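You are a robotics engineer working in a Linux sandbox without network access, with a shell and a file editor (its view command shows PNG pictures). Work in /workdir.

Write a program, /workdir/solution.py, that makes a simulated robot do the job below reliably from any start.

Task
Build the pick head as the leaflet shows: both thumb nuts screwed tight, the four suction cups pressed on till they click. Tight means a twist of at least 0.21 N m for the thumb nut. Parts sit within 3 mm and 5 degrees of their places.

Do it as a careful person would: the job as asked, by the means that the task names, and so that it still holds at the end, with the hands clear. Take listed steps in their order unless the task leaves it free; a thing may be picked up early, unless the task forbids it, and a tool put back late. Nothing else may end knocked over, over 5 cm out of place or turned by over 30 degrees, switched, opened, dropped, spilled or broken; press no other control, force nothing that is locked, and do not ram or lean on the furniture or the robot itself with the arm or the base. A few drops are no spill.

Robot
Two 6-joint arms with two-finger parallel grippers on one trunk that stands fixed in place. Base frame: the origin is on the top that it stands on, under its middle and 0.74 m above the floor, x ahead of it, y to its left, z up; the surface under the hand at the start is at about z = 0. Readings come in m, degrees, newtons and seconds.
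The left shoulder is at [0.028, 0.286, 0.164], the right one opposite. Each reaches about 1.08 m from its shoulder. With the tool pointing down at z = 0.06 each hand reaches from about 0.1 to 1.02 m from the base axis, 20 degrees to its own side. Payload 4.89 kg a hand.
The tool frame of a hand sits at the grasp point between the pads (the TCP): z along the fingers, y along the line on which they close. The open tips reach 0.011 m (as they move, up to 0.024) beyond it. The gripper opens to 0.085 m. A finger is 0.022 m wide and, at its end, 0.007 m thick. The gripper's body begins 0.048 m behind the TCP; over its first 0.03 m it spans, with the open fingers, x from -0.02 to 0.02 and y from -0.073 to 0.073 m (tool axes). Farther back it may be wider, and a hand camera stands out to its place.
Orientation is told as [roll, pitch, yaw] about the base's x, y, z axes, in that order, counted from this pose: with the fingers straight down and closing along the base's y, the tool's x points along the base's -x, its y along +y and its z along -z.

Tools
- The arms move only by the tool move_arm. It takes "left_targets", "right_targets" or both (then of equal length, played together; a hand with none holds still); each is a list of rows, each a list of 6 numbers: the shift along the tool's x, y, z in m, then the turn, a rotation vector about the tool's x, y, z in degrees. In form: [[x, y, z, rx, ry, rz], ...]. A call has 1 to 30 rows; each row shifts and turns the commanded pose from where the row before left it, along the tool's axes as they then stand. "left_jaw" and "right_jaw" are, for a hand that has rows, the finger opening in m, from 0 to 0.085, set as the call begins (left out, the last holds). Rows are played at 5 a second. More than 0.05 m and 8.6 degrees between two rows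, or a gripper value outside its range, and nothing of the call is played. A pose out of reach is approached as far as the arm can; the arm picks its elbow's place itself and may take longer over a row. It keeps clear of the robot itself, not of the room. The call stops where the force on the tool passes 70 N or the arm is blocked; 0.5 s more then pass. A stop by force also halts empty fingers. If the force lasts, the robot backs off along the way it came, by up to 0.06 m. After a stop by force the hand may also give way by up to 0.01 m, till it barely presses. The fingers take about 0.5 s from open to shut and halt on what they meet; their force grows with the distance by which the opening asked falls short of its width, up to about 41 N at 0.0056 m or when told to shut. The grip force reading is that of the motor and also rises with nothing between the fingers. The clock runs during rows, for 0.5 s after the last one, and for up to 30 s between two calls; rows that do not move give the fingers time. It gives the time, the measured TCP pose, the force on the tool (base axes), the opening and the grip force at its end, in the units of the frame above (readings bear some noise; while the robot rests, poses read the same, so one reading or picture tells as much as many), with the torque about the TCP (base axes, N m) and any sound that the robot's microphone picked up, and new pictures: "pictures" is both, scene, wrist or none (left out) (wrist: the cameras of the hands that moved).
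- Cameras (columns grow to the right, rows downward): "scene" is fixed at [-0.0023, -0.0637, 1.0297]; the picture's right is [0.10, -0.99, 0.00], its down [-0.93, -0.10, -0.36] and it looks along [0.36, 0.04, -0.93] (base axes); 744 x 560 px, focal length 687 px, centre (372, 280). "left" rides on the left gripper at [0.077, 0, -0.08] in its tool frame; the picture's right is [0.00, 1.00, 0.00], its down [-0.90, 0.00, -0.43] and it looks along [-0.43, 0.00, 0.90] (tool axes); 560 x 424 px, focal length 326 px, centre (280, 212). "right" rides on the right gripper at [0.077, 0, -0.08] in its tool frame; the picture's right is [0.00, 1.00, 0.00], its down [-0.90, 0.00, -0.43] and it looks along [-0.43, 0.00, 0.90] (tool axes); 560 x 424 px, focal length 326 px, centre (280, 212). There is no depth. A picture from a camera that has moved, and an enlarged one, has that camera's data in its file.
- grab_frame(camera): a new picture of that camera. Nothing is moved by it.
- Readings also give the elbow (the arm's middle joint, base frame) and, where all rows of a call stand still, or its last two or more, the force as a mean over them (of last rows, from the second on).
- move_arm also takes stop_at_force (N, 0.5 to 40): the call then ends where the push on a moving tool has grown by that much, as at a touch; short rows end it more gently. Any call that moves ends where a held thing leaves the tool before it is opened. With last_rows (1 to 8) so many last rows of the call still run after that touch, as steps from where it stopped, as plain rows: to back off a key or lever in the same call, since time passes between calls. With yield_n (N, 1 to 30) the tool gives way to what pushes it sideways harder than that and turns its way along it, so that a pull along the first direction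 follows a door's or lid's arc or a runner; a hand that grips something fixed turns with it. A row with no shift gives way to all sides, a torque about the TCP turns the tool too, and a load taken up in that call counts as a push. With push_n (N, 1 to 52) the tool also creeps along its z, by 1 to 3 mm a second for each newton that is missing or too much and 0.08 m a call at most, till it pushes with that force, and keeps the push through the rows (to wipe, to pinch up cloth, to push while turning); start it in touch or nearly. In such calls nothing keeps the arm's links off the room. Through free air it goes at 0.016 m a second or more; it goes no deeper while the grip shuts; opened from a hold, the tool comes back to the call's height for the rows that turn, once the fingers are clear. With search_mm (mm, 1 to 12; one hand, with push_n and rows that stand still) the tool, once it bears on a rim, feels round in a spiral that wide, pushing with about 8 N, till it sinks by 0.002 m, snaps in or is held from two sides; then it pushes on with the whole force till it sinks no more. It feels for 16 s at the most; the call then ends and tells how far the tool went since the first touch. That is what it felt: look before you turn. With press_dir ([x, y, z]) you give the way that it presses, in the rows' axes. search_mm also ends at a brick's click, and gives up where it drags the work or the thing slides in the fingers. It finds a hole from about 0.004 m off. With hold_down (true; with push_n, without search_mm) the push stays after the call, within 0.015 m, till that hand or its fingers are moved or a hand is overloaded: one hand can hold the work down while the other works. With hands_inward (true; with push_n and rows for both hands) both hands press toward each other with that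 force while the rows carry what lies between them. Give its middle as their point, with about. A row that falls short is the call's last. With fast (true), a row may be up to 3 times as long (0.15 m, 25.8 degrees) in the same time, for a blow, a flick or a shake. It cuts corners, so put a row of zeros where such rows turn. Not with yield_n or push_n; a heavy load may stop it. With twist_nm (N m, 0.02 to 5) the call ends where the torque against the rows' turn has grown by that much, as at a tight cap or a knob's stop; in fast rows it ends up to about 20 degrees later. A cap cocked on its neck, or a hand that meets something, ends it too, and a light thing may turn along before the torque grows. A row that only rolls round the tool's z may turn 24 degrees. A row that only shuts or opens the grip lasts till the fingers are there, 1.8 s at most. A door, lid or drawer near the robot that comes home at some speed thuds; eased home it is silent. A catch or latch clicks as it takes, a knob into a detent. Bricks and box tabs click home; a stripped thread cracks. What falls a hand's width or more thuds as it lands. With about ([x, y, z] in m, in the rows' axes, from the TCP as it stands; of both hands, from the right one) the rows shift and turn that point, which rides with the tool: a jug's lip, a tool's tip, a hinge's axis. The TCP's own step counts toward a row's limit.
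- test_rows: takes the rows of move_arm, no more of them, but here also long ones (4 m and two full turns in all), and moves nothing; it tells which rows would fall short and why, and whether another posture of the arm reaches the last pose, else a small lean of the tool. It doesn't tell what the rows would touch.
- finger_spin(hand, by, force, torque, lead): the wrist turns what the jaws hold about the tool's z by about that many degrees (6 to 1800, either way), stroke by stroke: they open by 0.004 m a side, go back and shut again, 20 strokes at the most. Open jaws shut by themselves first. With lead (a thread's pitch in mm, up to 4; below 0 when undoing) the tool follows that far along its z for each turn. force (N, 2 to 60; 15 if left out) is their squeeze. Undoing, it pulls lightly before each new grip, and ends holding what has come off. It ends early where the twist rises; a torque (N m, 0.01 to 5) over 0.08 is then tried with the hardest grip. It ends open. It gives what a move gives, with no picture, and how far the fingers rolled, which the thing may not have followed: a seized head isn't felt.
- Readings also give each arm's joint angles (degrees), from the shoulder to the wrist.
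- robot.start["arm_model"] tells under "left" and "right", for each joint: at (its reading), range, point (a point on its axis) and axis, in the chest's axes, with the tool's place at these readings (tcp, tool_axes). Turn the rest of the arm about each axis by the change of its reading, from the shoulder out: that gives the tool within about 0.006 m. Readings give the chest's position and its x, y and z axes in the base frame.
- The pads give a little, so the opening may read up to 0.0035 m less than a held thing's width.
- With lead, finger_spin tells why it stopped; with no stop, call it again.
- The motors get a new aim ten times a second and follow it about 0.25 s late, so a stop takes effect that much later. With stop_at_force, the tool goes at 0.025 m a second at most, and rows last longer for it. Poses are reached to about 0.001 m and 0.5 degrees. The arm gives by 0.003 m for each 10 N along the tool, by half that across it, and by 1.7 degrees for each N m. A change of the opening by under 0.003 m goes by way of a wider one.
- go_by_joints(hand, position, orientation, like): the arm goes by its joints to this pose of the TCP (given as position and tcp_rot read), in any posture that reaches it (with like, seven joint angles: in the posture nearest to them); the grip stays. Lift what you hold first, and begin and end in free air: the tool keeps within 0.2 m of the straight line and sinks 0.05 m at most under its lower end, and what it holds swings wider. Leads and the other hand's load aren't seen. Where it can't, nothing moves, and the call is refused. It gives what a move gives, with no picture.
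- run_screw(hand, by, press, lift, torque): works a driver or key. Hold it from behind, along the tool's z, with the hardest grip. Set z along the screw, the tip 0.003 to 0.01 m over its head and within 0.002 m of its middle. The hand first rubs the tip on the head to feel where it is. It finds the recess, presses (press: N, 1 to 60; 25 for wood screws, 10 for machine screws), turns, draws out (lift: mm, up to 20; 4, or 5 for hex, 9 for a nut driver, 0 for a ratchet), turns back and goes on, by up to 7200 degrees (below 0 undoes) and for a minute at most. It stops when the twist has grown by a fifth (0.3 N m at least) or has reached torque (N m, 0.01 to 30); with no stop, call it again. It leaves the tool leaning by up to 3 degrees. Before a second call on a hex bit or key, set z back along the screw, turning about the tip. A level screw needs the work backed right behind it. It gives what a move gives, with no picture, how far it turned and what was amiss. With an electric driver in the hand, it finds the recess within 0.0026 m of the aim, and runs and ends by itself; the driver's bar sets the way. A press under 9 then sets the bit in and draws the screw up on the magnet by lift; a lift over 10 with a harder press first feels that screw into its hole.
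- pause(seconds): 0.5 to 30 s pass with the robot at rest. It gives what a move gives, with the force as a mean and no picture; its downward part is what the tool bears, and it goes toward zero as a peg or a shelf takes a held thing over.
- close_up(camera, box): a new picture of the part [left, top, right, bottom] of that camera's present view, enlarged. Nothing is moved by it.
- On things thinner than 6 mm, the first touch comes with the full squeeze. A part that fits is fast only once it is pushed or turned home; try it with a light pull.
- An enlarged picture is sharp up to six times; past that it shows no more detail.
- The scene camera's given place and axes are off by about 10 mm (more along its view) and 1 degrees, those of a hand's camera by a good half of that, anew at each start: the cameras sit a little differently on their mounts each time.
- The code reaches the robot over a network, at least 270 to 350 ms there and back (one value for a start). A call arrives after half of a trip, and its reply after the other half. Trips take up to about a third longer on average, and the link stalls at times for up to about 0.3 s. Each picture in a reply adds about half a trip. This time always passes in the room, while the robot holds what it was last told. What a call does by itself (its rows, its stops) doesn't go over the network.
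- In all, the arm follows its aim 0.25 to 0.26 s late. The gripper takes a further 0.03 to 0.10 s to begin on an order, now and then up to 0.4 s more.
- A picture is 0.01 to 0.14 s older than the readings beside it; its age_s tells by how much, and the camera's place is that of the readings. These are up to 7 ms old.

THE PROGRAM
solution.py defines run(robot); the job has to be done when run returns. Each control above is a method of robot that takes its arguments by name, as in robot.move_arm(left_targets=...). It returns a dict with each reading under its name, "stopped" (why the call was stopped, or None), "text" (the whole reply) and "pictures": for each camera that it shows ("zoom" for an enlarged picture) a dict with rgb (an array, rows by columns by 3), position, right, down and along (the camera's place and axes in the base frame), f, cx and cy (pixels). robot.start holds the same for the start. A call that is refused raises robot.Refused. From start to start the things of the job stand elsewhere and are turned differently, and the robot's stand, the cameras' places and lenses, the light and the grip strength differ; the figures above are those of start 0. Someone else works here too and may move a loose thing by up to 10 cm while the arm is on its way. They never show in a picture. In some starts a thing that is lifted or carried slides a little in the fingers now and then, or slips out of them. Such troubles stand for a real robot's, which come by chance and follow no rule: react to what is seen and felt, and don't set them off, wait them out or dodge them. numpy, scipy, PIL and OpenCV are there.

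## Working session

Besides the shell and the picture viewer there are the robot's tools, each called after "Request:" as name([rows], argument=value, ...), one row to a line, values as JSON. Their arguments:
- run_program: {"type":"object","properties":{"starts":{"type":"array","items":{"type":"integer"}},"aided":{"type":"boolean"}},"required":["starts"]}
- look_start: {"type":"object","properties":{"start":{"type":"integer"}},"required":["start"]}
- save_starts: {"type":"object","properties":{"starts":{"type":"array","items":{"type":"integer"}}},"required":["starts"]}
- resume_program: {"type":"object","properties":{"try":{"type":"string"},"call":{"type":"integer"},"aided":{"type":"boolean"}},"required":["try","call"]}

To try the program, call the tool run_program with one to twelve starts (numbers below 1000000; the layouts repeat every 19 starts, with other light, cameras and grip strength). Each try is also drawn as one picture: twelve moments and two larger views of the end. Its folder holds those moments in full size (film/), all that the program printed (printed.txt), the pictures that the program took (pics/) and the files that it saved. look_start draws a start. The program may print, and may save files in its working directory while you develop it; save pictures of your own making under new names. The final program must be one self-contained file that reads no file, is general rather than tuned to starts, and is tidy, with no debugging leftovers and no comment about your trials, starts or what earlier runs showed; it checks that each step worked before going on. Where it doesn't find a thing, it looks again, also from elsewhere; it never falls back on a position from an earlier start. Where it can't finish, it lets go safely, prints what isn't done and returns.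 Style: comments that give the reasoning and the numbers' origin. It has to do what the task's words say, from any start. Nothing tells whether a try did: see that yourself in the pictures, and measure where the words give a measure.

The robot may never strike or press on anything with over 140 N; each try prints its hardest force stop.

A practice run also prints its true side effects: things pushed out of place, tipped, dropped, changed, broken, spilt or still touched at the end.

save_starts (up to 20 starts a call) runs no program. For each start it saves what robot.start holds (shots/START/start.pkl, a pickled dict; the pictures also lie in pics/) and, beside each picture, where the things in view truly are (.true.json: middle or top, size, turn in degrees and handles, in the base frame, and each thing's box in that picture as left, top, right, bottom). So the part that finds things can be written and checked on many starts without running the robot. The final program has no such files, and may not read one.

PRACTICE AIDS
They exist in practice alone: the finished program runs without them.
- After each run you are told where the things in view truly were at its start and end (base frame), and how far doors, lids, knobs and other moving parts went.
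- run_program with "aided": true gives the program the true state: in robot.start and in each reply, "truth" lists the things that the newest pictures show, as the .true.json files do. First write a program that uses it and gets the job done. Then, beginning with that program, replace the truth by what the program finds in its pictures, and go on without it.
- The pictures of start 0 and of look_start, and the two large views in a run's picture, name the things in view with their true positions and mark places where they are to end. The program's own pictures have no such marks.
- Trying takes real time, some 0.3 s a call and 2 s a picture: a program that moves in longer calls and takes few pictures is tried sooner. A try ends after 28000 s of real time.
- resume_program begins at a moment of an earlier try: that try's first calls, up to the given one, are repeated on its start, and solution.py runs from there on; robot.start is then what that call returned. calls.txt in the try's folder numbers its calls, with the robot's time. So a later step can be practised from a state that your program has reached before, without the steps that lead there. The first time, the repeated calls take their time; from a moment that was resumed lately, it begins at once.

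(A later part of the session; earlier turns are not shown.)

```bash
cd /workdir; ls; wc -l src/*.py; cat dev/build.sh; cat src/10_base.py src/20_shapes.py
```

```text
dev
pics
runs
shots
solution.py
src
start0
truth.py
   126 src/10_base.py
   166 src/20_shapes.py
   152 src/30_arm.py
   377 src/40_view.py
   138 src/50_bench.py
   294 src/60_hand.py
   290 src/70_survey.py
   197 src/80_plan.py
   284 src/90_job.py
  2024 total
#!/bin/bash
cd /workdir; cat src/*.py > solution.py; for t in "$@"; do cat "$t" >> solution.py; done; python3 -m py_compile solution.py; rm -rf __pycache__
"""Builds the four-nozzle pick head in the leaflet's order.

Four guide bushes go into the body's bores, four stems into the bushes, the
keeper plate over stems and studs, two thumb nuts onto the studs (screwed
tight) and four suction cups onto the stems (pressed till they click).

Everything is found with the two hand cameras, by matching the edges of shape
models. The cameras are first calibrated on the body. Each part is looked at
just before it is gripped, measured in the fingers before it is fitted, and
looked at again afterwards. Lengths are in metres, except in the shape tables
(millimetres); a pose is a 4 x 4 matrix in the base frame.
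"""
import contextlib
import copy
import functools
import itertools
import math
import re
from dataclasses import dataclass, replace

import cv2
import numpy as np
from scipy import fft, linalg, ndimage
from scipy.spatial.transform import Rotation

MM = 0.001
X, Y, UP = np.eye(3)


class Setback(Exception):
    """One attempt went wrong; looking again and retrying may help."""


class OutOfReach(Setback):
    """An arm can't get where it was meant to."""


class GiveUp(Exception):
    """The job can't be carried on."""


# ------------------------------------------------------------------ geometry

def first(pair):
    return pair[0]


def unit(v):
    return v / np.maximum(np.linalg.norm(v, axis=-1, keepdims=True), 1e-12)


def frame(rotation=np.eye(3), place=(0, 0, 0)):
    pose = np.eye(4)
    pose[:3, :3], pose[:3, 3] = rotation, place
    return pose


def turn(axis, degrees):
    return Rotation.from_rotvec(unit(np.asarray(axis, float)) * math.radians(degrees)).as_matrix()


def rotvec(rotation):
    return Rotation.from_matrix(rotation).as_rotvec()


def align(a, b):
    """The smallest rotation that takes direction a to direction b."""
    normal = np.cross(a, b)
    return turn(normal if normal.any() else np.cross(a, (0.6, 0.8, 0)), angle(a, b))


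def angle(a, b):
    return math.degrees(math.acos(np.clip(unit(a) @ unit(b), -1, 1)))


def shifted(pose, shift):
    moved = pose.copy()
    moved[..., :3, 3] += shift
    return moved


def nudged(pose, step):
    """The pose moved by step = (shift, rotation vector about its own origin)."""
    return frame(Rotation.from_rotvec(step[3:]).as_matrix() @ pose[:3, :3], pose[:3, 3] + step[:3])


def difference(pose, reference):
    """The step that nudges the reference onto the pose."""
    return np.r_[pose[:3, 3] - reference[:3, 3], rotvec(pose[:3, :3] @ reference[:3, :3].T)]


def carry(pose, points):
    """Points given in a frame (or a stack of frames), in the frame's parent."""
    return np.asarray(points) @ np.swapaxes(pose[..., :3, :3], -1, -2) + (
        pose[:3, 3] if pose.ndim == 2 else pose[..., None, :3, 3])


def chain(a, b, radius, count):
    """Spheres (x, y, z, radius) from a to b; the ends may be stacks of points."""
    share = np.linspace(0, 1, count)[:, None]
    centres = np.asarray(a, float)[..., None, :] * (1 - share) + np.asarray(b, float)[..., None, :] * share
    return np.concatenate([centres, np.full(centres.shape[:-1] + (1,), radius)], -1)


def carry_spheres(pose, spheres):
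    centres = carry(pose, spheres[:, :3])
    return np.concatenate([centres, np.broadcast_to(spheres[:, 3:], centres.shape[:-1] + (1,))], -1)


def sphere_gap(a, b):
    """Smallest gap between two (stacks of) sets of spheres."""
    squares = ((a[..., :, None, :3] ** 2).sum(-1) + (b[..., None, :, :3] ** 2).sum(-1)
               - 2 * a[..., :3] @ np.swapaxes(b[..., :3], -1, -2))
    return (np.sqrt(abs(squares)) - a[..., :, None, 3] - b[..., None, :, 3]).min((-1, -2))


def grid(*axes):
    return np.array(list(itertools.product(*axes)), float)


def span(reach, step):
    """Values from -reach to reach, with 0 among them."""
    count = int(round(reach / step))
    return np.arange(-count, count + 1) * step


# -------------------------------------------------------------------- shapes
# Sizes were measured in enlarged pictures. A shape's origin is under its middle.
# An edge is a row of marks: each a point and a second one a little way along the edge.

def ring(radius, z, x=0.0, spacing=1.5):
    count = max(4, round(2 * math.pi * radius / spacing))
    at = np.linspace(0, 2 * math.pi, count, endpoint=False)[:, None] + [0, 0.02]
    return np.stack([x + radius * np.cos(at), radius * np.sin(at), z + 0 * at], -1) * MM


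def line(a, b, spacing=1.5):
    count = max(1, round(math.dist(a, b) / spacing))
    share = ((np.arange(count)[:, None] + [0.45, 0.55]) / count)[..., None]
    return (np.multiply(a, 1 - share) + np.multiply(b, share)) * MM


def rectangle(length, width, z):
    corners = [(x * length / 2, y * width / 2, z) for x, y in ((1, 1), (-1, 1), (-1, -1), (1, -1))]
    return np.vstack([line(corners[i - 1], corners[i], 5) for i in range(4)])


def box(length, width, bottom, top, x=0):
    return x, 0, length / 2, width / 2, 0, bottom, top


def cylinder(radius, bottom, top, x=0, y=0):
    return x, y, 0, 0, radius, bottom, top


class Shape:
    """A union of boxes and cylinders, with the edges that show from above."""

    def __init__(self, name, solids, edges=()):
        self.name, self.solids, self.marks = name, np.array(solids) * MM, np.vstack(edges) if edges else None
        x, y, half_length, half_width, radius, _, top = self.solids.T
        self.height, self.deck = top.max(), top[0]  # other things may stand on the first solid
        self.girth = (np.hypot(abs(x) + half_length, abs(y) + half_width) + radius).max()
        self.radius = math.hypot(self.girth, self.height / 2)
        # Coarse spheres round the shape, for when it is carried.
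        breadth = (half_width + radius).max()
        end = np.array([half_length.max(), 0, max(self.height / 2 - breadth / 2, 0)])
        self.spheres = chain(UP * self.height / 2 - end, UP * self.height / 2 + end, 1.15 * breadth, 11)

    def edges(self, eye):
        return self.marks

    def distance(self, points):
        x, y, half_length, half_width, radius, bottom, top = self.solids.T[..., None].astype(np.float32)
        px, py, pz = points.reshape(-1, 3).T.astype(np.float32, order="C")

        def outside(a, b):
            return np.sqrt(np.maximum(a, 0) ** 2 + np.maximum(b, 0) ** 2) + np.minimum(np.maximum(a, b), 0)

        sideways = outside(abs(px - x) - half_length, abs(py - y) - half_width) - radius
        return outside(sideways, np.maximum(bottom - pz, pz - top)).min(0).reshape(points.shape[:-1])

    def corners(self, margin=0.0):
        """For each solid, points that span it."""
        at = np.radians(np.arange(15, 360, 30))
        x, y, half_length, half_width, radius, bottom, top = self.solids.T[..., None]
        px = x + np.sign(np.cos(at)) * half_length + (radius + margin) * np.cos(at)
        py = y + np.sign(np.sin(at)) * half_width + (radius + margin) * np.sin(at)
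        return np.concatenate([np.stack([px, py, z + 0 * px], -1) for z in (bottom, top)], 1)


class Turned(Shape):
    """A part made by turning a profile (z, radius) about z; rings are further circular edges."""

    def __init__(self, name, profile, rings):
        steps = [(z0, z1, max(r0, r1)) for (z0, r0), (z1, r1) in itertools.pairwise(profile) if z1 > z0]
        super().__init__(name, [cylinder(r, z0, z1) for z0, z1, r in steps])
        self.profile = np.array(profile, float)
        self.shoulder = self.profile[self.profile[:, 1].argmax(), 0] * MM  # where it hangs when sunk in a hole
        self.rings = np.vstack([ring(r, z) for z, r in [*profile, *rings]])

    def edges(self, eye):
        """The edges hardly change with the eye's place, so they are kept per 3 degrees and 25 % of range."""
        toward = eye - UP * self.height / 2
        seen = self._edges_from(round(angle(toward, UP) / 3) * 3, round(math.log(np.linalg.norm(toward), 1.25)))
        return seen @ turn(UP, math.degrees(math.atan2(eye[1], eye[0]))).T

    @functools.cache
    def _edges_from(self, zenith, log_range):
        eye = (turn(Y, zenith) @ UP * 1.25 ** log_range + UP * self.height / 2) / MM
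        marks = [self.rings]
        for (z0, r0), (z1, r1) in itertools.pairwise(self.profile):
            # Each conical stretch has two outlines, where the sight lines graze it.
            cos = (r0 + (r1 - r0) * (eye[2] - z0) / (z1 - z0)) / max(eye[0], 1e-6) if z1 > z0 else 2
            if abs(cos) < 1:
                for sin in (math.sqrt(1 - cos ** 2), -math.sqrt(1 - cos ** 2)):
                    marks.append(line((r0 * cos, r0 * sin, z0), (r1 * cos, r1 * sin, z1)))
        marks = np.vstack(marks)
        start = marks[:, :1] / MM
        rays = start + unit(eye - start) * np.geomspace(0.5, 60, 40)[:, None]
        inside = np.hypot(rays[..., 0], rays[..., 1]) + 0.1 < np.interp(rays[..., 2], *self.profile.T, 0, 0)
        return marks[~inside.any(1)].astype(np.float32)


BORES, STUDS = (-54, -18, 18, 54), (-100, 100)  # along the body
BODY = Shape("body",
             [box(230, 50, 0, 36), box(230, 78, 0, 6), box(120, 78, 0, 26),  # block, foot, air fittings
              *(cylinder(r, 36, top, x) for x in STUDS for r, top in ((9, 49), (4, 71)))],
             [rectangle(230, 50, 36), *(ring(7, 36, x, 3) for x in BORES), *(ring(9, 49, x, 3) for x in STUDS),
              *(line((-115, y, 6), (115, y, 6), 6) for y in (-39, 39))])
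RACK = Shape("nozzle rack", [box(172, 96, 0, 32)], [rectangle(172, 96, 32)])
BOARD = Shape("peg board",  # its pegs may be along either side
              [box(172, 96, 0, 10), *(cylinder(2, 10, 16, x, y) for x in (-63, -21, 21, 63) for y in (-26, 26))],
              [rectangle(172, 96, 10)])
REST = Shape("plate rest", [box(164, 12, 0, 14), box(12, 50, 0, 14, -76), box(12, 50, 0, 14, 76)])
PLATE = Shape("keeper plate", [box(230, 30, 0, 8)],
              [rectangle(230, 30, 8), *(ring(6.5, 8, x, 3) for x in BORES), *(ring(4.5, 8, x, 3) for x in STUDS)])
BUSH = Turned("guide bush", [(0, 5.75), (1.5, 6.95), (18, 6.95), (18, 10.95), (26.9, 10.8)],
              [(27, 5.25), (26, 4.2), (0, 4.2)])
STEM = Turned("nozzle stem", [(0, 2.9), (1.3, 3.95), (25, 3.95), (25, 8.95), (28, 8.95), (28, 5.95), (51.6, 5.75),
                              (51.6, 2.35), (57.2, 2.35), (58.5, 1.6)], [(58.5, 0.8)])
NUT = Turned("thumb nut", [(0, 8.5), (4, 8.5), (4, 13.8), (14, 13.8)], [(14, 4.4), (0, 4.4)])
CUP = Turned("suction cup", [(0, 7.7), (8.6, 7.9), (10.3, 6.5), (12, 8.4), (14, 6.5), (17.8, 9.1)],
             [(14.6, 1), (0, 2.7)])
KINDS = ((BUSH, NUT), (CUP,), (STEM,))  # the small parts by colour: brass, blue, steel
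SMALL = sum(KINDS, ())


@dataclass(eq=False)
class Thing:
    shape: Shape
    pose: np.ndarray

    @property
    def middle(self):
        return self.pose[:3, 3] + self.axis * (self.shape.height / 2)

    @property
    def axis(self):
        return self.pose[:3, 2]

    def local(self, points):
        return (points - self.pose[:3, 3]) @ self.pose[:3, :3]

    def distance(self, points):
        return self.shape.distance(self.local(points))

    def corners(self, margin=0.0):
        return carry(self.pose, self.shape.corners(margin))

    def flipped(self):
        return Thing(self.shape, self.pose @ frame(turn(X, 180), UP * self.shape.height))


@dataclass(frozen=True)
class Step:
    """One picture of the leaflet. Its heights are those of the part's bottom above the bench."""
    shape: Shape
    places: tuple  # along the body, in mm
    entry: float  # where the part first meets what it goes into or onto
    home: float  # where it comes to rest
    short: float  # let go this much higher it spares the fingertips and slides the rest; a cup is pushed past
    bands: tuple  # where it can be gripped, as (from, to, width) in mm; the first band serves to fit it
    lie: float = 90  # its tilt when it lies on its side, by its profile and its centre of mass


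STEPS = (Step(BUSH, BORES, entry=0.036, home=0.018, short=0.008, bands=((18, 27, 22), (2, 18, 14)), lie=78),
         Step(STEM, BORES, entry=0.045, home=0.020, short=0.004, bands=((28, 52, 12), (2, 25, 8)), lie=98),
         Step(PLATE, (0,), entry=0.0785, home=0.049, short=0.0, bands=((0, 8, 30),)),
         Step(NUT, STUDS, entry=0.071, home=0.064, short=0.0, bands=((4, 14, 27.6),)),
         Step(CUP, BORES, entry=0.0785, home=0.072, short=-0.002, bands=((0, 18, 18),), lie=86))
STEP_OF = {step.shape: step for step in STEPS}
```

```bash
cd /workdir; cat src/30_arm.py src/40_view.py
```

```text
# ------------------------------------------------------------ the robot's shape

FINGERS_DOWN = np.diag([-1.0, 1.0, -1.0])  # the tool's axes when its angles read zero
# The hand camera's nominal place; its axes are the picture's right, down and along.
CAMERA = frame(turn(Y, -25.5) @ turn(UP, 90), (0.077, 0, -0.08))
WIDE_OPEN = 0.085
PAD_HALF_WIDTH = 0.011
FINGER = Shape("finger", [box(23, 14, -50, 0.5)])  # its end, a little oversize, from the tip backward


def tool_axes(roll, pitch, yaw):
    return Rotation.from_euler("xyz", [roll, pitch, yaw], degrees=True).as_matrix() @ FINGERS_DOWN


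def tip_reach(jaw):
    """How far the tips lie beyond the TCP: they swing on 57 mm links, 11 mm out when open."""
    return math.sqrt(0.05715 ** 2 - (jaw / 2 - 0.0049) ** 2) - 0.0323


def palm_spheres(jaw):
    """The gripper without its fingers' ends, in the tool frame; after the data sheet and side views of it."""
    tip, half = tip_reach(jaw), jaw / 2
    parts = [chain((0, 0, -0.065), (0, 0, -0.085), 0.024, 2),
             chain((0, 0, -0.115), (0, 0, -0.145), 0.040, 2),
             chain((0.05, 0, -0.120), (0.083, 0, -0.105), 0.024, 2),  # camera on its stalk
             chain((-0.042, 0, -0.100), (-0.042, 0, -0.115), 0.021, 2)]  # connector box
    for side in (-1, 1):
        knuckle = (0, side * (0.047 + jaw / 10), -0.072)
        parts += [chain((0, side * (half + 0.010), tip - 0.050), knuckle, 0.015, 5),
                  chain((0, side * (half + 0.004), tip - 0.058), (0, side * 0.015, -0.066), 0.020, 3),
                  chain(knuckle, (0, side * 0.025, -0.088), 0.018, 3)]
    return np.vstack(parts)


@functools.cache
def hand_spheres(jaw):
    """The whole gripper, coarsely, for free travel."""
    tip, middle = tip_reach(jaw), jaw / 2 + 0.006
    return np.vstack([palm_spheres(jaw),
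                      *(chain((0, y, tip - 0.008), (0, y, tip - 0.04), 0.013, 4) for y in (-middle, middle))])


def jaw_for(width, margin):
    """The opening with which to come down over a part that may be off by the margin."""
    return width + 2 * (margin + 0.002)


@functools.cache
def grip_spheres(width, jaw):
    """The room that the gripper needs to shut on a part from that opening; the fingers as exact points."""
    tip, wide = tip_reach(width), PAD_HALF_WIDTH
    pads = grid(np.linspace(-wide, wide, 7), np.outer([-1, 1], [width / 2 + 0.002, jaw / 2 + 0.007]).flat,
                tip - np.array([0, 4, 9, 15, 22, 30, 38]) * MM)
    backs = grid(np.linspace(-wide + 0.002, wide - 0.002, 5), [-jaw / 2 - 0.0135, jaw / 2 + 0.0135],
                 tip - np.array([7, 12, 18, 26, 34, 42]) * MM)
    points = np.vstack([pads, backs])
    return np.vstack([palm_spheres(jaw), np.c_[points, np.zeros(len(points))]])


# The robot's own mast between the arms: foot, bracket and pole.
MAST = np.vstack([chain((0, 0, 0.01), (0, 0, 0.05), 0.05, 2),
                  chain((-0.04, 0, 0.115), (0.035, 0, 0.115), 0.032, 3),
                  chain((0, 0, 0.14), (0, 0, 0.86), 0.02, 25)])


class Linkage:
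    """Kinematics of one arm, elbow up. The left arm is the right one's mirror image."""

    # Link lengths, as the distances between the axes in robot.start["arm_model"].
    UPPER, FORE, ASIDE, WRIST, HAND = 0.425, 0.392, 0.134, 0.100, 0.242

    def __init__(self, name, start):
        model = start["arm_model"][name]
        self.side = 1 if name == "right" else -1
        self.base = np.add(model["point"][0], start["chest position"])
        self.limits = np.radians(np.delete(model["range"], 2, axis=0))  # the third entry is no joint

    def _plane(self, swing):
        cos, sin, zero = np.cos(swing), np.sin(swing), np.zeros_like(swing)
        return np.stack([cos, self.side * sin, zero], -1), np.stack([-sin, self.side * cos, zero], -1)

    def _skeleton(self, q):
        out, across = self._plane(q[..., 0])
        lift, bend, tip, sway = (q[..., i, None] for i in range(1, 5))
        elbow = self.base + self.UPPER * (np.sin(lift) * out + np.cos(lift) * UP)
        wrist = elbow + self.FORE * (np.sin(lift + bend) * out + np.cos(lift + bend) * UP)
        lean = lift + bend - tip
        link = np.cos(lean) * out - np.sin(lean) * UP
        z = np.cos(sway) * across - np.sin(sway) * (np.sin(lean) * out + np.cos(lean) * UP)
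        return across, elbow, wrist, link, z

    def forward(self, q):
        across, _, wrist, link, z = self._skeleton(q)
        x = -np.cos(q[..., 5:]) * link - self.side * np.sin(q[..., 5:]) * np.cross(z, link)
        place = wrist + self.ASIDE * across + self.WRIST * link + self.HAND * z
        pose = np.zeros(q.shape[:-1] + (4, 4))
        pose[..., :3, :], pose[..., 3, 3] = np.stack([x, np.cross(z, x), z, place], -1), 1
        return pose

    def inverse(self, pose, spare=0.03):
        """Joint angles for (a stack of) tool poses, and whether the arm can take them with so many radians to spare."""
        x, z = pose[..., :3, 0], pose[..., :3, 2]
        centre = pose[..., :3, 3] - self.HAND * z - self.base
        radius = np.hypot(centre[..., 0], centre[..., 1])
        swing = (np.arctan2(self.side * centre[..., 1], centre[..., 0])
                 - np.arcsin(self.ASIDE / np.maximum(radius, self.ASIDE)))
        out, across = self._plane(swing)
        sway = np.arccos(np.clip((z * across).sum(-1), -1, 1))
        lean = np.arctan2(-(z * out).sum(-1), -z[..., 2])
        link = np.cos(lean)[..., None] * out - np.sin(lean)[..., None] * UP
        wrist = centre - self.WRIST * link
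        ahead, above = (wrist * out).sum(-1), wrist[..., 2]
        cos_bend = (ahead ** 2 + above ** 2 - self.UPPER ** 2 - self.FORE ** 2) / (2 * self.UPPER * self.FORE)
        bend = np.arccos(np.clip(cos_bend, -1, 1))
        lift = np.arctan2(ahead, above) - np.arctan2(self.FORE * np.sin(bend),
                                                     self.UPPER + self.FORE * np.cos(bend))
        roll = self.side * np.arctan2(-(x * np.cross(z, link)).sum(-1), -(x * link).sum(-1))
        q = np.stack([swing, lift, bend, lift + bend - lean, sway, roll], -1)
        # The last three terms keep clear of the singular postures of shoulder, elbow and wrist.
        able = (((q > self.limits[:, 0] + spare) & (q < self.limits[:, 1] - spare)).all(-1)
                & (radius > self.ASIDE * (1.08 + spare)) & (bend > 0.22 + spare) & (np.sin(sway) > 0.27 + spare))
        return q, able

    def spheres(self, q):
        """The links as spheres: (pedestal and upper arm, elbow and forearm, wrist)."""
        across, elbow, wrist, link, z = self._skeleton(q)
        base = np.broadcast_to(self.base, across.shape)
        corner = wrist + self.ASIDE * across
        centre = corner + self.WRIST * link
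        root = [chain(base - 0.15 * UP, base - 0.12 * UP, 0.072, 2),
                chain(base - 0.08 * UP, base + 0.01 * UP, 0.062, 3),
                chain(base + 0.04 * across, base + 0.15 * across, 0.062, 4),
                chain(base + 0.138 * across, elbow + 0.138 * across, 0.055, 12)]
        fore = [chain(elbow + 0.02 * across, elbow + 0.15 * across, 0.06, 4),
                chain(elbow + 0.007 * across, wrist + 0.007 * across, 0.043, 12)]
        hand = [chain(wrist - 0.005 * across, corner, 0.042, 5),
                chain(corner - 0.015 * link, centre, 0.042, 4),
                chain(centre - 0.02 * z, centre + 0.08 * z, 0.042, 4)]
        return [np.concatenate(links, -2) for links in (root, fore, hand)]

    def all_spheres(self, q, jaw):
        return np.concatenate([*self.spheres(q), carry_spheres(self.forward(q), hand_spheres(jaw))], -2)

    def own_gap(self, q, jaw):
        """How far the moving links stay from this arm's other links and from the mast."""
        root, fore, wrist = self.spheres(q)
        gripper = carry_spheres(self.forward(q), hand_spheres(jaw))
        hand = np.concatenate([wrist, gripper], -2)
        return np.min([sphere_gap(hand, root), sphere_gap(gripper, fore),
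                       sphere_gap(np.concatenate([root, fore, hand], -2), MAST)], axis=0)


# ------------------------------------------------------------------ pictures

def sample(image, pixels, outside=0):
    """The image's values at the nearest pixels."""
    column, row = np.moveaxis(np.rint(pixels).astype(int), -1, 0)
    within = (column >= 0) & (column < image.shape[1]) & (row >= 0) & (row < image.shape[0])
    return np.where(within, image[row * within, column * within], outside)


def edge_field(rgb):
    """Edges as complex numbers: the phase is twice the direction across the edge, so light-to-dark
    and dark-to-light are alike; the size nears 1 once the contrast is well above the grain,
    whose energy is 1 to 2."""
    image = rgb.astype(np.float32)
    dx, dy = (cv2.Sobel(image, -1, *order, scale=1 / 8) for order in ((1, 0), (0, 1)))
    xx, yy, xy = (cv2.transform(a * b, np.ones((1, 3))) for a, b in ((dx, dx), (dy, dy), (dx, dy)))
    return (xx - yy + 2j * xy) / (xx + yy + 8)


def blurred(image, sigma):
    if np.iscomplexobj(image):
        return blurred(image.real, sigma) + 1j * blurred(image.imag, sigma)
    return cv2.GaussianBlur(image, (0, 0), sigma)


def disc(width):
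    return cv2.getStructuringElement(cv2.MORPH_ELLIPSE, (width, width))


def edge_phase(pixels):
    """What edge_field holds, conjugated, on an edge through these pairs of pixels."""
    along = unit(pixels[..., 1, :] - pixels[..., 0, :])
    return -(along[..., 0] - 1j * along[..., 1]) ** 2


@dataclass(eq=False)
class View:
    """A hand camera's picture. Its place follows from the tool's pose and the hand's calibration."""
    hand: "Hand"
    tool: np.ndarray
    rgb: np.ndarray
    focal: float
    centre: np.ndarray
    robot: np.ndarray  # the robot's spheres when the picture was taken

    @property
    def camera(self):
        return self.tool @ self.hand.mount

    @property
    def eye(self):
        return self.camera[:3, 3]

    def project(self, points):
        camera = self.camera
        seen = (points - camera[:3, 3]) @ camera[:3, :3]
        return seen[..., :2] * (self.focal / np.maximum(seen[..., 2:], 0.01)) + self.centre

    def grain(self, point):
        """The size of a pixel at that point."""
        return (point - self.eye) @ self.camera[:3, 2] / self.focal

    def clear(self):
        """The pixels that the robot doesn't cover, with room for an uncalibrated camera."""
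        height, width = self.rgb.shape[:2]
        column, row = np.meshgrid(np.linspace(0, width, 70), np.linspace(0, height, 53))
        rays = unit(np.dstack([column - self.centre[0], row - self.centre[1], self.focal + 0 * row]))
        centres = (self.robot[:, :3] - self.eye) @ self.camera[:3, :3]
        # The arm's joints have square rims beyond their spheres, and are as blue as the bench.
        radii = self.robot[:, 3] + np.where((self.robot[:, 3] > 0.041) & (self.robot[:, 2] > 0.12), 0.02, 0.005)
        tangent = (centres ** 2).sum(1) - radii ** 2
        covered = (rays @ centres[tangent > 0].T > np.sqrt(tangent[tangent > 0])).any(-1)
        return cv2.resize(covered.astype(np.float32), (width, height)) < 0.3

    def shows(self, points):
        return sample(self.clear, self.project(points), False)

    def tint(self):
        """Log of blue over red, less the bench's own. Shadows and exposure cancel in this ratio."""
        return blueness(self.rgb) - self.hand.bench_tint

    def hue(self, shape):
        """How much each pixel has the part's colour; clearly so from 1 on. Steel has none of its own."""
        if shape is CUP:
            return self.tint() / 0.3
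        if shape in (BUSH, NUT):  # brass has more green than blue, unless it mirrors the bench
            return 0.5 + np.log((self.rgb[..., 1] + np.float32(4)) / (self.rgb[..., 2] + np.float32(4))) / 0.7
        return np.ones(self.rgb.shape[:2])

    def edges(self, shape):
        """The edge field where it could come from that shape: this leaves out shadows and most clutter."""
        return edge_field(self.rgb) * self.clear * cv2.dilate(np.uint8(self.hue(shape) > 0.5), disc(5))

    def around(self, point, radius, grain):
        """The cut-out round a point, shrunk where its pixels are finer than the grain."""
        size = np.array(self.rgb.shape[1::-1])
        middle, reach = self.project(point), radius / self.grain(point)
        low = np.clip(middle - reach, 0, size - 16).astype(int)
        high = np.clip(middle + reach, low + 16, size).astype(int)
        scale = min(1.0, self.grain(point) / grain)
        rgb, clear = (cv2.resize(image[low[1]:high[1], low[0]:high[0]], None, fx=scale, fy=scale,
                                 interpolation=cv2.INTER_AREA) for image in (self.rgb, self.clear.view(np.uint8)))
        cut = replace(self, rgb=rgb, focal=self.focal * scale, centre=(self.centre - low + 0.5) * scale - 0.5)
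        cut.clear = clear > 0
        return cut

    def cover(self, things, margin, decks=False):
        """For each pixel, the height of the thing (or just its deck) that it shows; NaN where it shows none."""
        image = np.full(self.rgb.shape[:2], np.nan, np.float32)
        solids = [solid[len(solid) // 2 * decks:] for thing in things
                  for solid in thing.corners(margin)[:1 if decks else None]]
        for solid in sorted(solids, key=lambda corners: corners[:, 2].max()):
            if self.grain(solid).min() > 0:
                outline = cv2.convexHull(np.rint(self.project(solid)).astype(np.int32))
                cv2.fillConvexPoly(image, outline, float(solid[:, 2].max()))
        return image

    def marks(self, thing, others=()):
        """The thing's edge marks, in its own frame, that neither the robot nor the others hide."""
        marks = thing.shape.edges(thing.local(self.eye))
        points = carry(thing.pose, marks[:, 0])
        shown = self.shows(points)
        middle = thing.middle
        for other in others:
            if math.dist(other.middle, middle) < other.shape.radius + thing.shape.radius + 0.03:
                rays = points[:, None] + unit(self.eye - points)[:, None] * np.geomspace(0.002, 0.1, 28)[:, None]
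                shown &= other.distance(rays).min(1) > -0.2 * MM
        return marks[shown]


def blueness(rgb):
    logs = np.log(rgb[..., ::2] + np.float32(4))
    return logs[..., 1] - logs[..., 0]


# ------------------------------------------------------- fitting shapes to edges

def spread(shift, degrees, axes=np.eye(3)):
    """How firmly a fit is tied to its first pose: the inverse covariance for these deviations."""
    deviation = np.r_[np.broadcast_to(shift, 3), np.radians(np.broadcast_to(degrees, 3))] + 1e-6
    both = np.kron(np.eye(2), axes)
    return both @ np.diag(deviation ** -2.0) @ both.T


STANDING = spread((0.01, 0.01, 0), (0, 0, 10))
MOUNTING = spread(0.007, 0.7)  # the data sheet's tolerance for a hand camera
COARSE, FINE = (1.0, 1.0), (0.5, 0.5, 0.25)  # a fit's passes, in mm a pixel; each pulls from 2 to 3 pixels off
SURE, FAINT = 0.5, 0.35  # the likeness from which a shape counts as found, and as present where expected


class Match:
    """Where one picture shows a thing's edges: the strongest edge near each projected mark."""

    def __init__(self, view, thing, marks, reach):
        pixels = view.project(carry(thing.pose, marks))
        along = unit(pixels[:, 1] - pixels[:, 0])
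        across = along[:, ::-1] * [1, -1]
        steps = np.arange(-reach - 1, reach + 1.1, 0.5)
        comb = pixels[:, :1] + steps[:, None] * across[:, None]
        colours = sum(cv2.remap(view.rgb, (comb + k * along[:, None]).astype(np.float32), None, cv2.INTER_CUBIC,
                                borderMode=cv2.BORDER_REPLICATE) / 3 for k in (-1, 0, 1))
        slope = np.linalg.norm(colours[:, 2:] - colours[:, :-2], axis=2)
        before, here, after, steps = slope[:, :-2], slope[:, 1:-1], slope[:, 2:], steps[2:-2]
        merit = np.sqrt(here) * ((here >= before) & (here > after)) * np.exp(-(steps / reach) ** 2)
        best = np.arange(len(marks)), merit.argmax(1)
        before, here, after = before[best], here[best], after[best]
        offset = steps[best[1]] + np.clip((before - after) / np.minimum(before - 2 * here + after, -1e-6), -1, 1) / 4
        self.view, self.points, self.across, self.reach = view, marks[:, 0], across, reach
        self.found = pixels[:, 0] + offset[:, None] * across
        self.weight = (merit[best] > 0) * here ** 2 / (here ** 2 + 8 ** 2)  # grain gives slopes of about 3

    def equations(self, pose):
        """Each mark's miss in pixels and weight, and its change with a step of the thing and of the mount."""
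        view, points = self.view, carry(pose, self.points)
        camera, pixels = view.camera, view.project(points)
        miss = ((self.found - pixels) * self.across).sum(1)
        inward = -((pixels - view.centre) * self.across).sum(1) / view.focal
        pull = np.c_[self.across, inward] @ camera[:3, :3].T / view.grain(points)[:, None]
        by_thing = np.c_[pull, np.cross(points - pose[:3, 3], pull)]
        by_mount = -np.c_[pull @ view.tool[:3, :3], np.cross(points - camera[:3, 3], pull) @ view.tool[:3, :3]]
        return miss, self.weight, by_thing, by_mount


def solve(thing, matches, start, tie, hands=()):
    """Moves the thing, and these hands' camera mounts, to suit the matches (robust Gauss-Newton)."""
    for slack in (4, 2, 1, 1):
        normal = linalg.block_diag(tie, *[MOUNTING] * len(hands))
        wish = normal @ np.concatenate([difference(start, thing.pose), *(difference(CAMERA, h.mount) for h in hands)])
        for match in matches:
            miss, weight, by_thing, by_mount = match.equations(thing.pose)
            slopes = np.hstack([by_thing, *(by_mount * (hand is match.view.hand) for hand in hands)])
            weight = weight / (1 + (miss / (slack * match.reach / 4)) ** 2)
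            normal, wish = normal + slopes.T * weight @ slopes, wish + slopes.T @ (weight * miss)
        steps = np.linalg.solve(normal, wish).reshape(-1, 6)
        thing.pose = nudged(thing.pose, steps[0])
        for hand, step in zip(hands, steps[1:]):
            hand.mount = nudged(hand.mount, step)


def fit(thing, views, tie, others=(), grains=COARSE + FINE):
    """A copy of the thing, drawn onto the edges in the views from coarse to fine."""
    fitted = Thing(thing.shape, thing.pose)
    for grain in grains:
        cuts = [view.around(fitted.middle, 1.3 * thing.shape.radius + 0.008, grain * MM) for view in views]
        marks = [(cut, cut.marks(fitted, others)) for cut in cuts]
        matches = [Match(cut, fitted, shown, 3 if grain >= 1 else 2) for cut, shown in marks if len(shown)]
        solve(fitted, matches, thing.pose, tie)
    return fitted


def likeness(thing, views, others=()):
    """How well the views show the thing's edges: about 0 on bare bench or clutter, 1 at the very best."""
    total = count = 0
    for view in views:
        cut = view.around(thing.middle, 1.3 * thing.shape.radius, 0.35 * MM)
        pixels = cut.project(carry(thing.pose, cut.marks(thing, others)))
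        total += (sample(cut.edges(thing.shape), pixels[:, 0]) * edge_phase(pixels)).real.sum()
        count += len(pixels)
    return total / max(count, 70)  # a few marks fit somewhere by chance; every shape has over 100


def likeliest(things, views, others):
    return max(((likeness(thing, views, others), thing) for thing in things), key=first)


class EdgeMap:
    """Tells for every place in an edge field at once how well some marks fit there."""

    def __init__(self, field, border):
        self.size = field.shape
        self.padded = [fft.next_fast_len(length + math.ceil(border)) for length in field.shape]
        self.spectrum = fft.fft2(blurred(field.astype(np.complex64), 1.0), self.padded)

    def scores(self, pixels):
        stamp = np.zeros(self.padded, np.complex64)
        at = -np.rint(pixels[:, 0, ::-1]).astype(int) % self.padded
        np.add.at(stamp, tuple(at.T), edge_phase(pixels) / len(pixels))
        return fft.ifft2(self.spectrum * fft.fft2(stamp)).real[:self.size[0], :self.size[1]]


def find_flat(shape, views, area, floor=0.0):
    """The best place for a level shape in the area (x from, x to, y from, y to), by its top face's edges.

    The views are mapped onto that face's plane, where the edges have one size and only slide and turn.
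    """
    cell, top = 0.0025, shape.marks[0, 0, 2]
    marks = shape.marks[np.isclose(shape.marks[:, 0, 2], top)]
    x, y = np.meshgrid(np.arange(*area[:2], cell), np.arange(*area[2:], cell))
    plane = np.dstack([x, y, floor + top + 0 * x])
    field, count = 0, 0
    for view in views:
        pixels = view.project(plane).astype(np.float32)
        shown = sample(view.clear, pixels, False)
        flat = cv2.remap(view.rgb, pixels, None, cv2.INTER_LINEAR, borderMode=cv2.BORDER_REPLICATE)
        field, count = field + edge_field(flat) * shown, count + shown
    edges, options = EdgeMap(field / np.maximum(count, 1), shape.radius / cell), []
    for yaw in range(0, 180, 3):  # all these shapes look the same after half a turn
        scores = edges.scores((marks @ turn(UP, yaw).T)[..., :2] / cell)
        options.append((scores.max(), yaw, scores.argmax()))
    _, yaw, at = max(options)
    return Thing(shape, frame(turn(UP, yaw), (x.flat[at], y.flat[at], floor)))


def posed(shape, middle, rotation):
    return Thing(shape, frame(rotation, middle - rotation[:, 2] * shape.height / 2))


def resting(shape, spot, yaw, tilt):
    """A part that is tilted so far, with its middle over the spot and its lowest point level with it."""
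    depth = -(shape.corners() @ turn(Y, tilt)[2]).min() + shape.height / 2 * math.cos(math.radians(tilt))
    return posed(shape, spot + depth * UP, turn(UP, yaw) @ turn(Y, tilt))


def shifts(reach, axes=np.eye(3), step=0.002):
    """Shifts up to the reach along each of the axes."""
    return grid(*(span(length, step) for length in reach)) @ axes.T


class Finder:
    """Searches the views for a part, within a radius of a place."""

    def __init__(self, shape, views, place, radius, others, grain=1.1 * MM):
        self.shape, self.views, self.place, self.others = shape, views, place, others
        self.cuts = [view.around(place, radius, grain) for view in views]
        self.maps = [EdgeMap(cut.edges(shape), shape.radius / cut.grain(place)) for cut in self.cuts]

    def slid(self, guess, moves):
        """The guess, shifted by that one of the moves which suits the edges best; with its score."""
        scores, middle = np.zeros(len(moves)), guess.middle
        for cut, edges in zip(self.cuts, self.maps):
            marks = cut.project(carry(guess.pose, guess.shape.edges(guess.local(cut.eye)))) - cut.project(middle)
            scores += sample(edges.scores(marks), cut.project(middle + moves))
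        return scores.max(), Thing(guess.shape, shifted(guess.pose, moves[scores.argmax()]))

    def leaders(self, guesses, moves, count):
        """The best few of the slid guesses that differ from each other."""
        chosen = []
        for _, thing in sorted((self.slid(guess, moves) for guess in guesses), key=first, reverse=True):
            if len(chosen) < count and all(angle(thing.axis, other.axis) > 15
                                           or math.dist(thing.middle, other.middle) > 0.005 for other in chosen):
                chosen.append(thing)
        return chosen

    def among(self, guesses, moves, tie, count=2):
        """The best fit that these guesses lead to, with its likeness."""
        fits = [fit(start, self.views, tie, self.others) for start in self.leaders(guesses, moves, count)]
        return likeliest(fits, self.views, self.others)

    def resting(self, floors, attitudes):
        return [resting(self.shape, np.r_[self.place[:2], z], *attitude) for z in floors for attitude in attitudes]

    def upright(self, floors):
        """Tries the part standing upright at these heights."""
        return max((self.among(self.resting([z], [(0, 0)]), shifts((0.012, 0.012, 0)), STANDING) for z in floors),
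                   key=first)

    def at_rest(self, floors, reach):
        """Tries the ways that a turned part rests on a level floor: upright, on its head, or lying any way round."""
        lying = [(yaw, STEP_OF[self.shape].lie) for yaw in range(0, 360, 8)]
        guesses = self.resting(floors, [(0, 0), (0, 180), *lying])
        fits = [settle(guess, self.views, self.others) for guess in self.leaders(guesses, shifts((reach, reach, 0)), 5)]
        return likeliest(fits, self.views, self.others)

    def askew(self, floors):
        """Tries every attitude of a turned part that leans on something, from about these heights up.

        Each tilt sends its own leaders on: seen end-on, a part would fit any round blob better at first.
        """
        step, fits = math.degrees(0.006 / self.shape.radius), []  # its ends move by 6 mm
        for tilt in 90 + span(90, 90 / round(90 / step)):
            yaws = np.linspace(0, 360, round(360 * math.sin(math.radians(tilt)) / step) or 1, endpoint=False)
            guesses = self.resting(np.add(floors, 0.005), grid(yaws, [tilt]))
            for guess in self.leaders(guesses, shifts((0.024, 0.024, 0.006)), 1 + (abs(tilt - 90) < 45)):
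                guess, = self.leaders(nods(guess, step / 2), shifts((0.004,) * 3), 1)
                fits.append(settle_askew(guess, self.views, self.others, step / 4))
        return likeliest(fits, self.views, self.others)


def nods(part, degrees):
    """The part as it is, and tipped so far in six directions."""
    turns = [np.eye(3), *(turn(turn(UP, yaw) @ X, degrees) for yaw in range(0, 360, 60))]
    return [posed(part.shape, part.middle, part.pose[:3, :3] @ nod) for nod in turns]


def settle(part, views, others):
    """A copy of the part, slid by up to 4 mm and turned a little on its floor to where it suits the edges best.

    Unlike a coarse fit, this isn't led astray by the highlights on steel.
    """
    finder = Finder(part.shape, views, part.middle, part.shape.radius + 0.008, others, 0.5 * MM)
    yaws = span(6, 2) if angle(part.axis, UP) % 180 > 2 else [0]
    guesses = [posed(part.shape, part.middle, turn(UP, yaw) @ part.pose[:3, :3]) for yaw in yaws]
    return fit(finder.leaders(guesses, shifts((0.004, 0.004, 0), step=0.5 * MM), 1)[0], views, STANDING, others, FINE)


def settle_askew(part, views, others, degrees):
    """The same for a part that may also lie higher or lower and be tipped by about that much."""
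    finder = Finder(part.shape, views, part.middle, part.shape.radius + 0.008, others, 0.5 * MM)
    for tip in (degrees, degrees / 2):
        part, = finder.leaders(nods(part, tip), shifts((0.003,) * 3, step=0.6 * MM), 1)
    return fit(part, views, spread(0.002, 4), others, FINE)


def confirm(thing, views, others):
    """Tells whether the views show a resting thing about where it is thought to be; if so, corrects its pose.

    Less proof is needed for a thing being just where it was than for its having moved.
    """
    stayed = fit(thing, views, spread((0.0005, 0.0005, 0), (0, 0, 0.3)), others, FINE)
    moved = settle(thing, views, others) if thing.shape in SMALL else fit(thing, views, STANDING, others)
    like_stayed, like_moved = (likeness(fitted, views, others) for fitted in (stayed, moved))
    if like_moved > max(SURE, like_stayed + 0.04):
        thing.pose = moved.pose
    elif like_stayed > FAINT:
        thing.pose = stayed.pose
    return like_moved > SURE or like_stayed > FAINT
```

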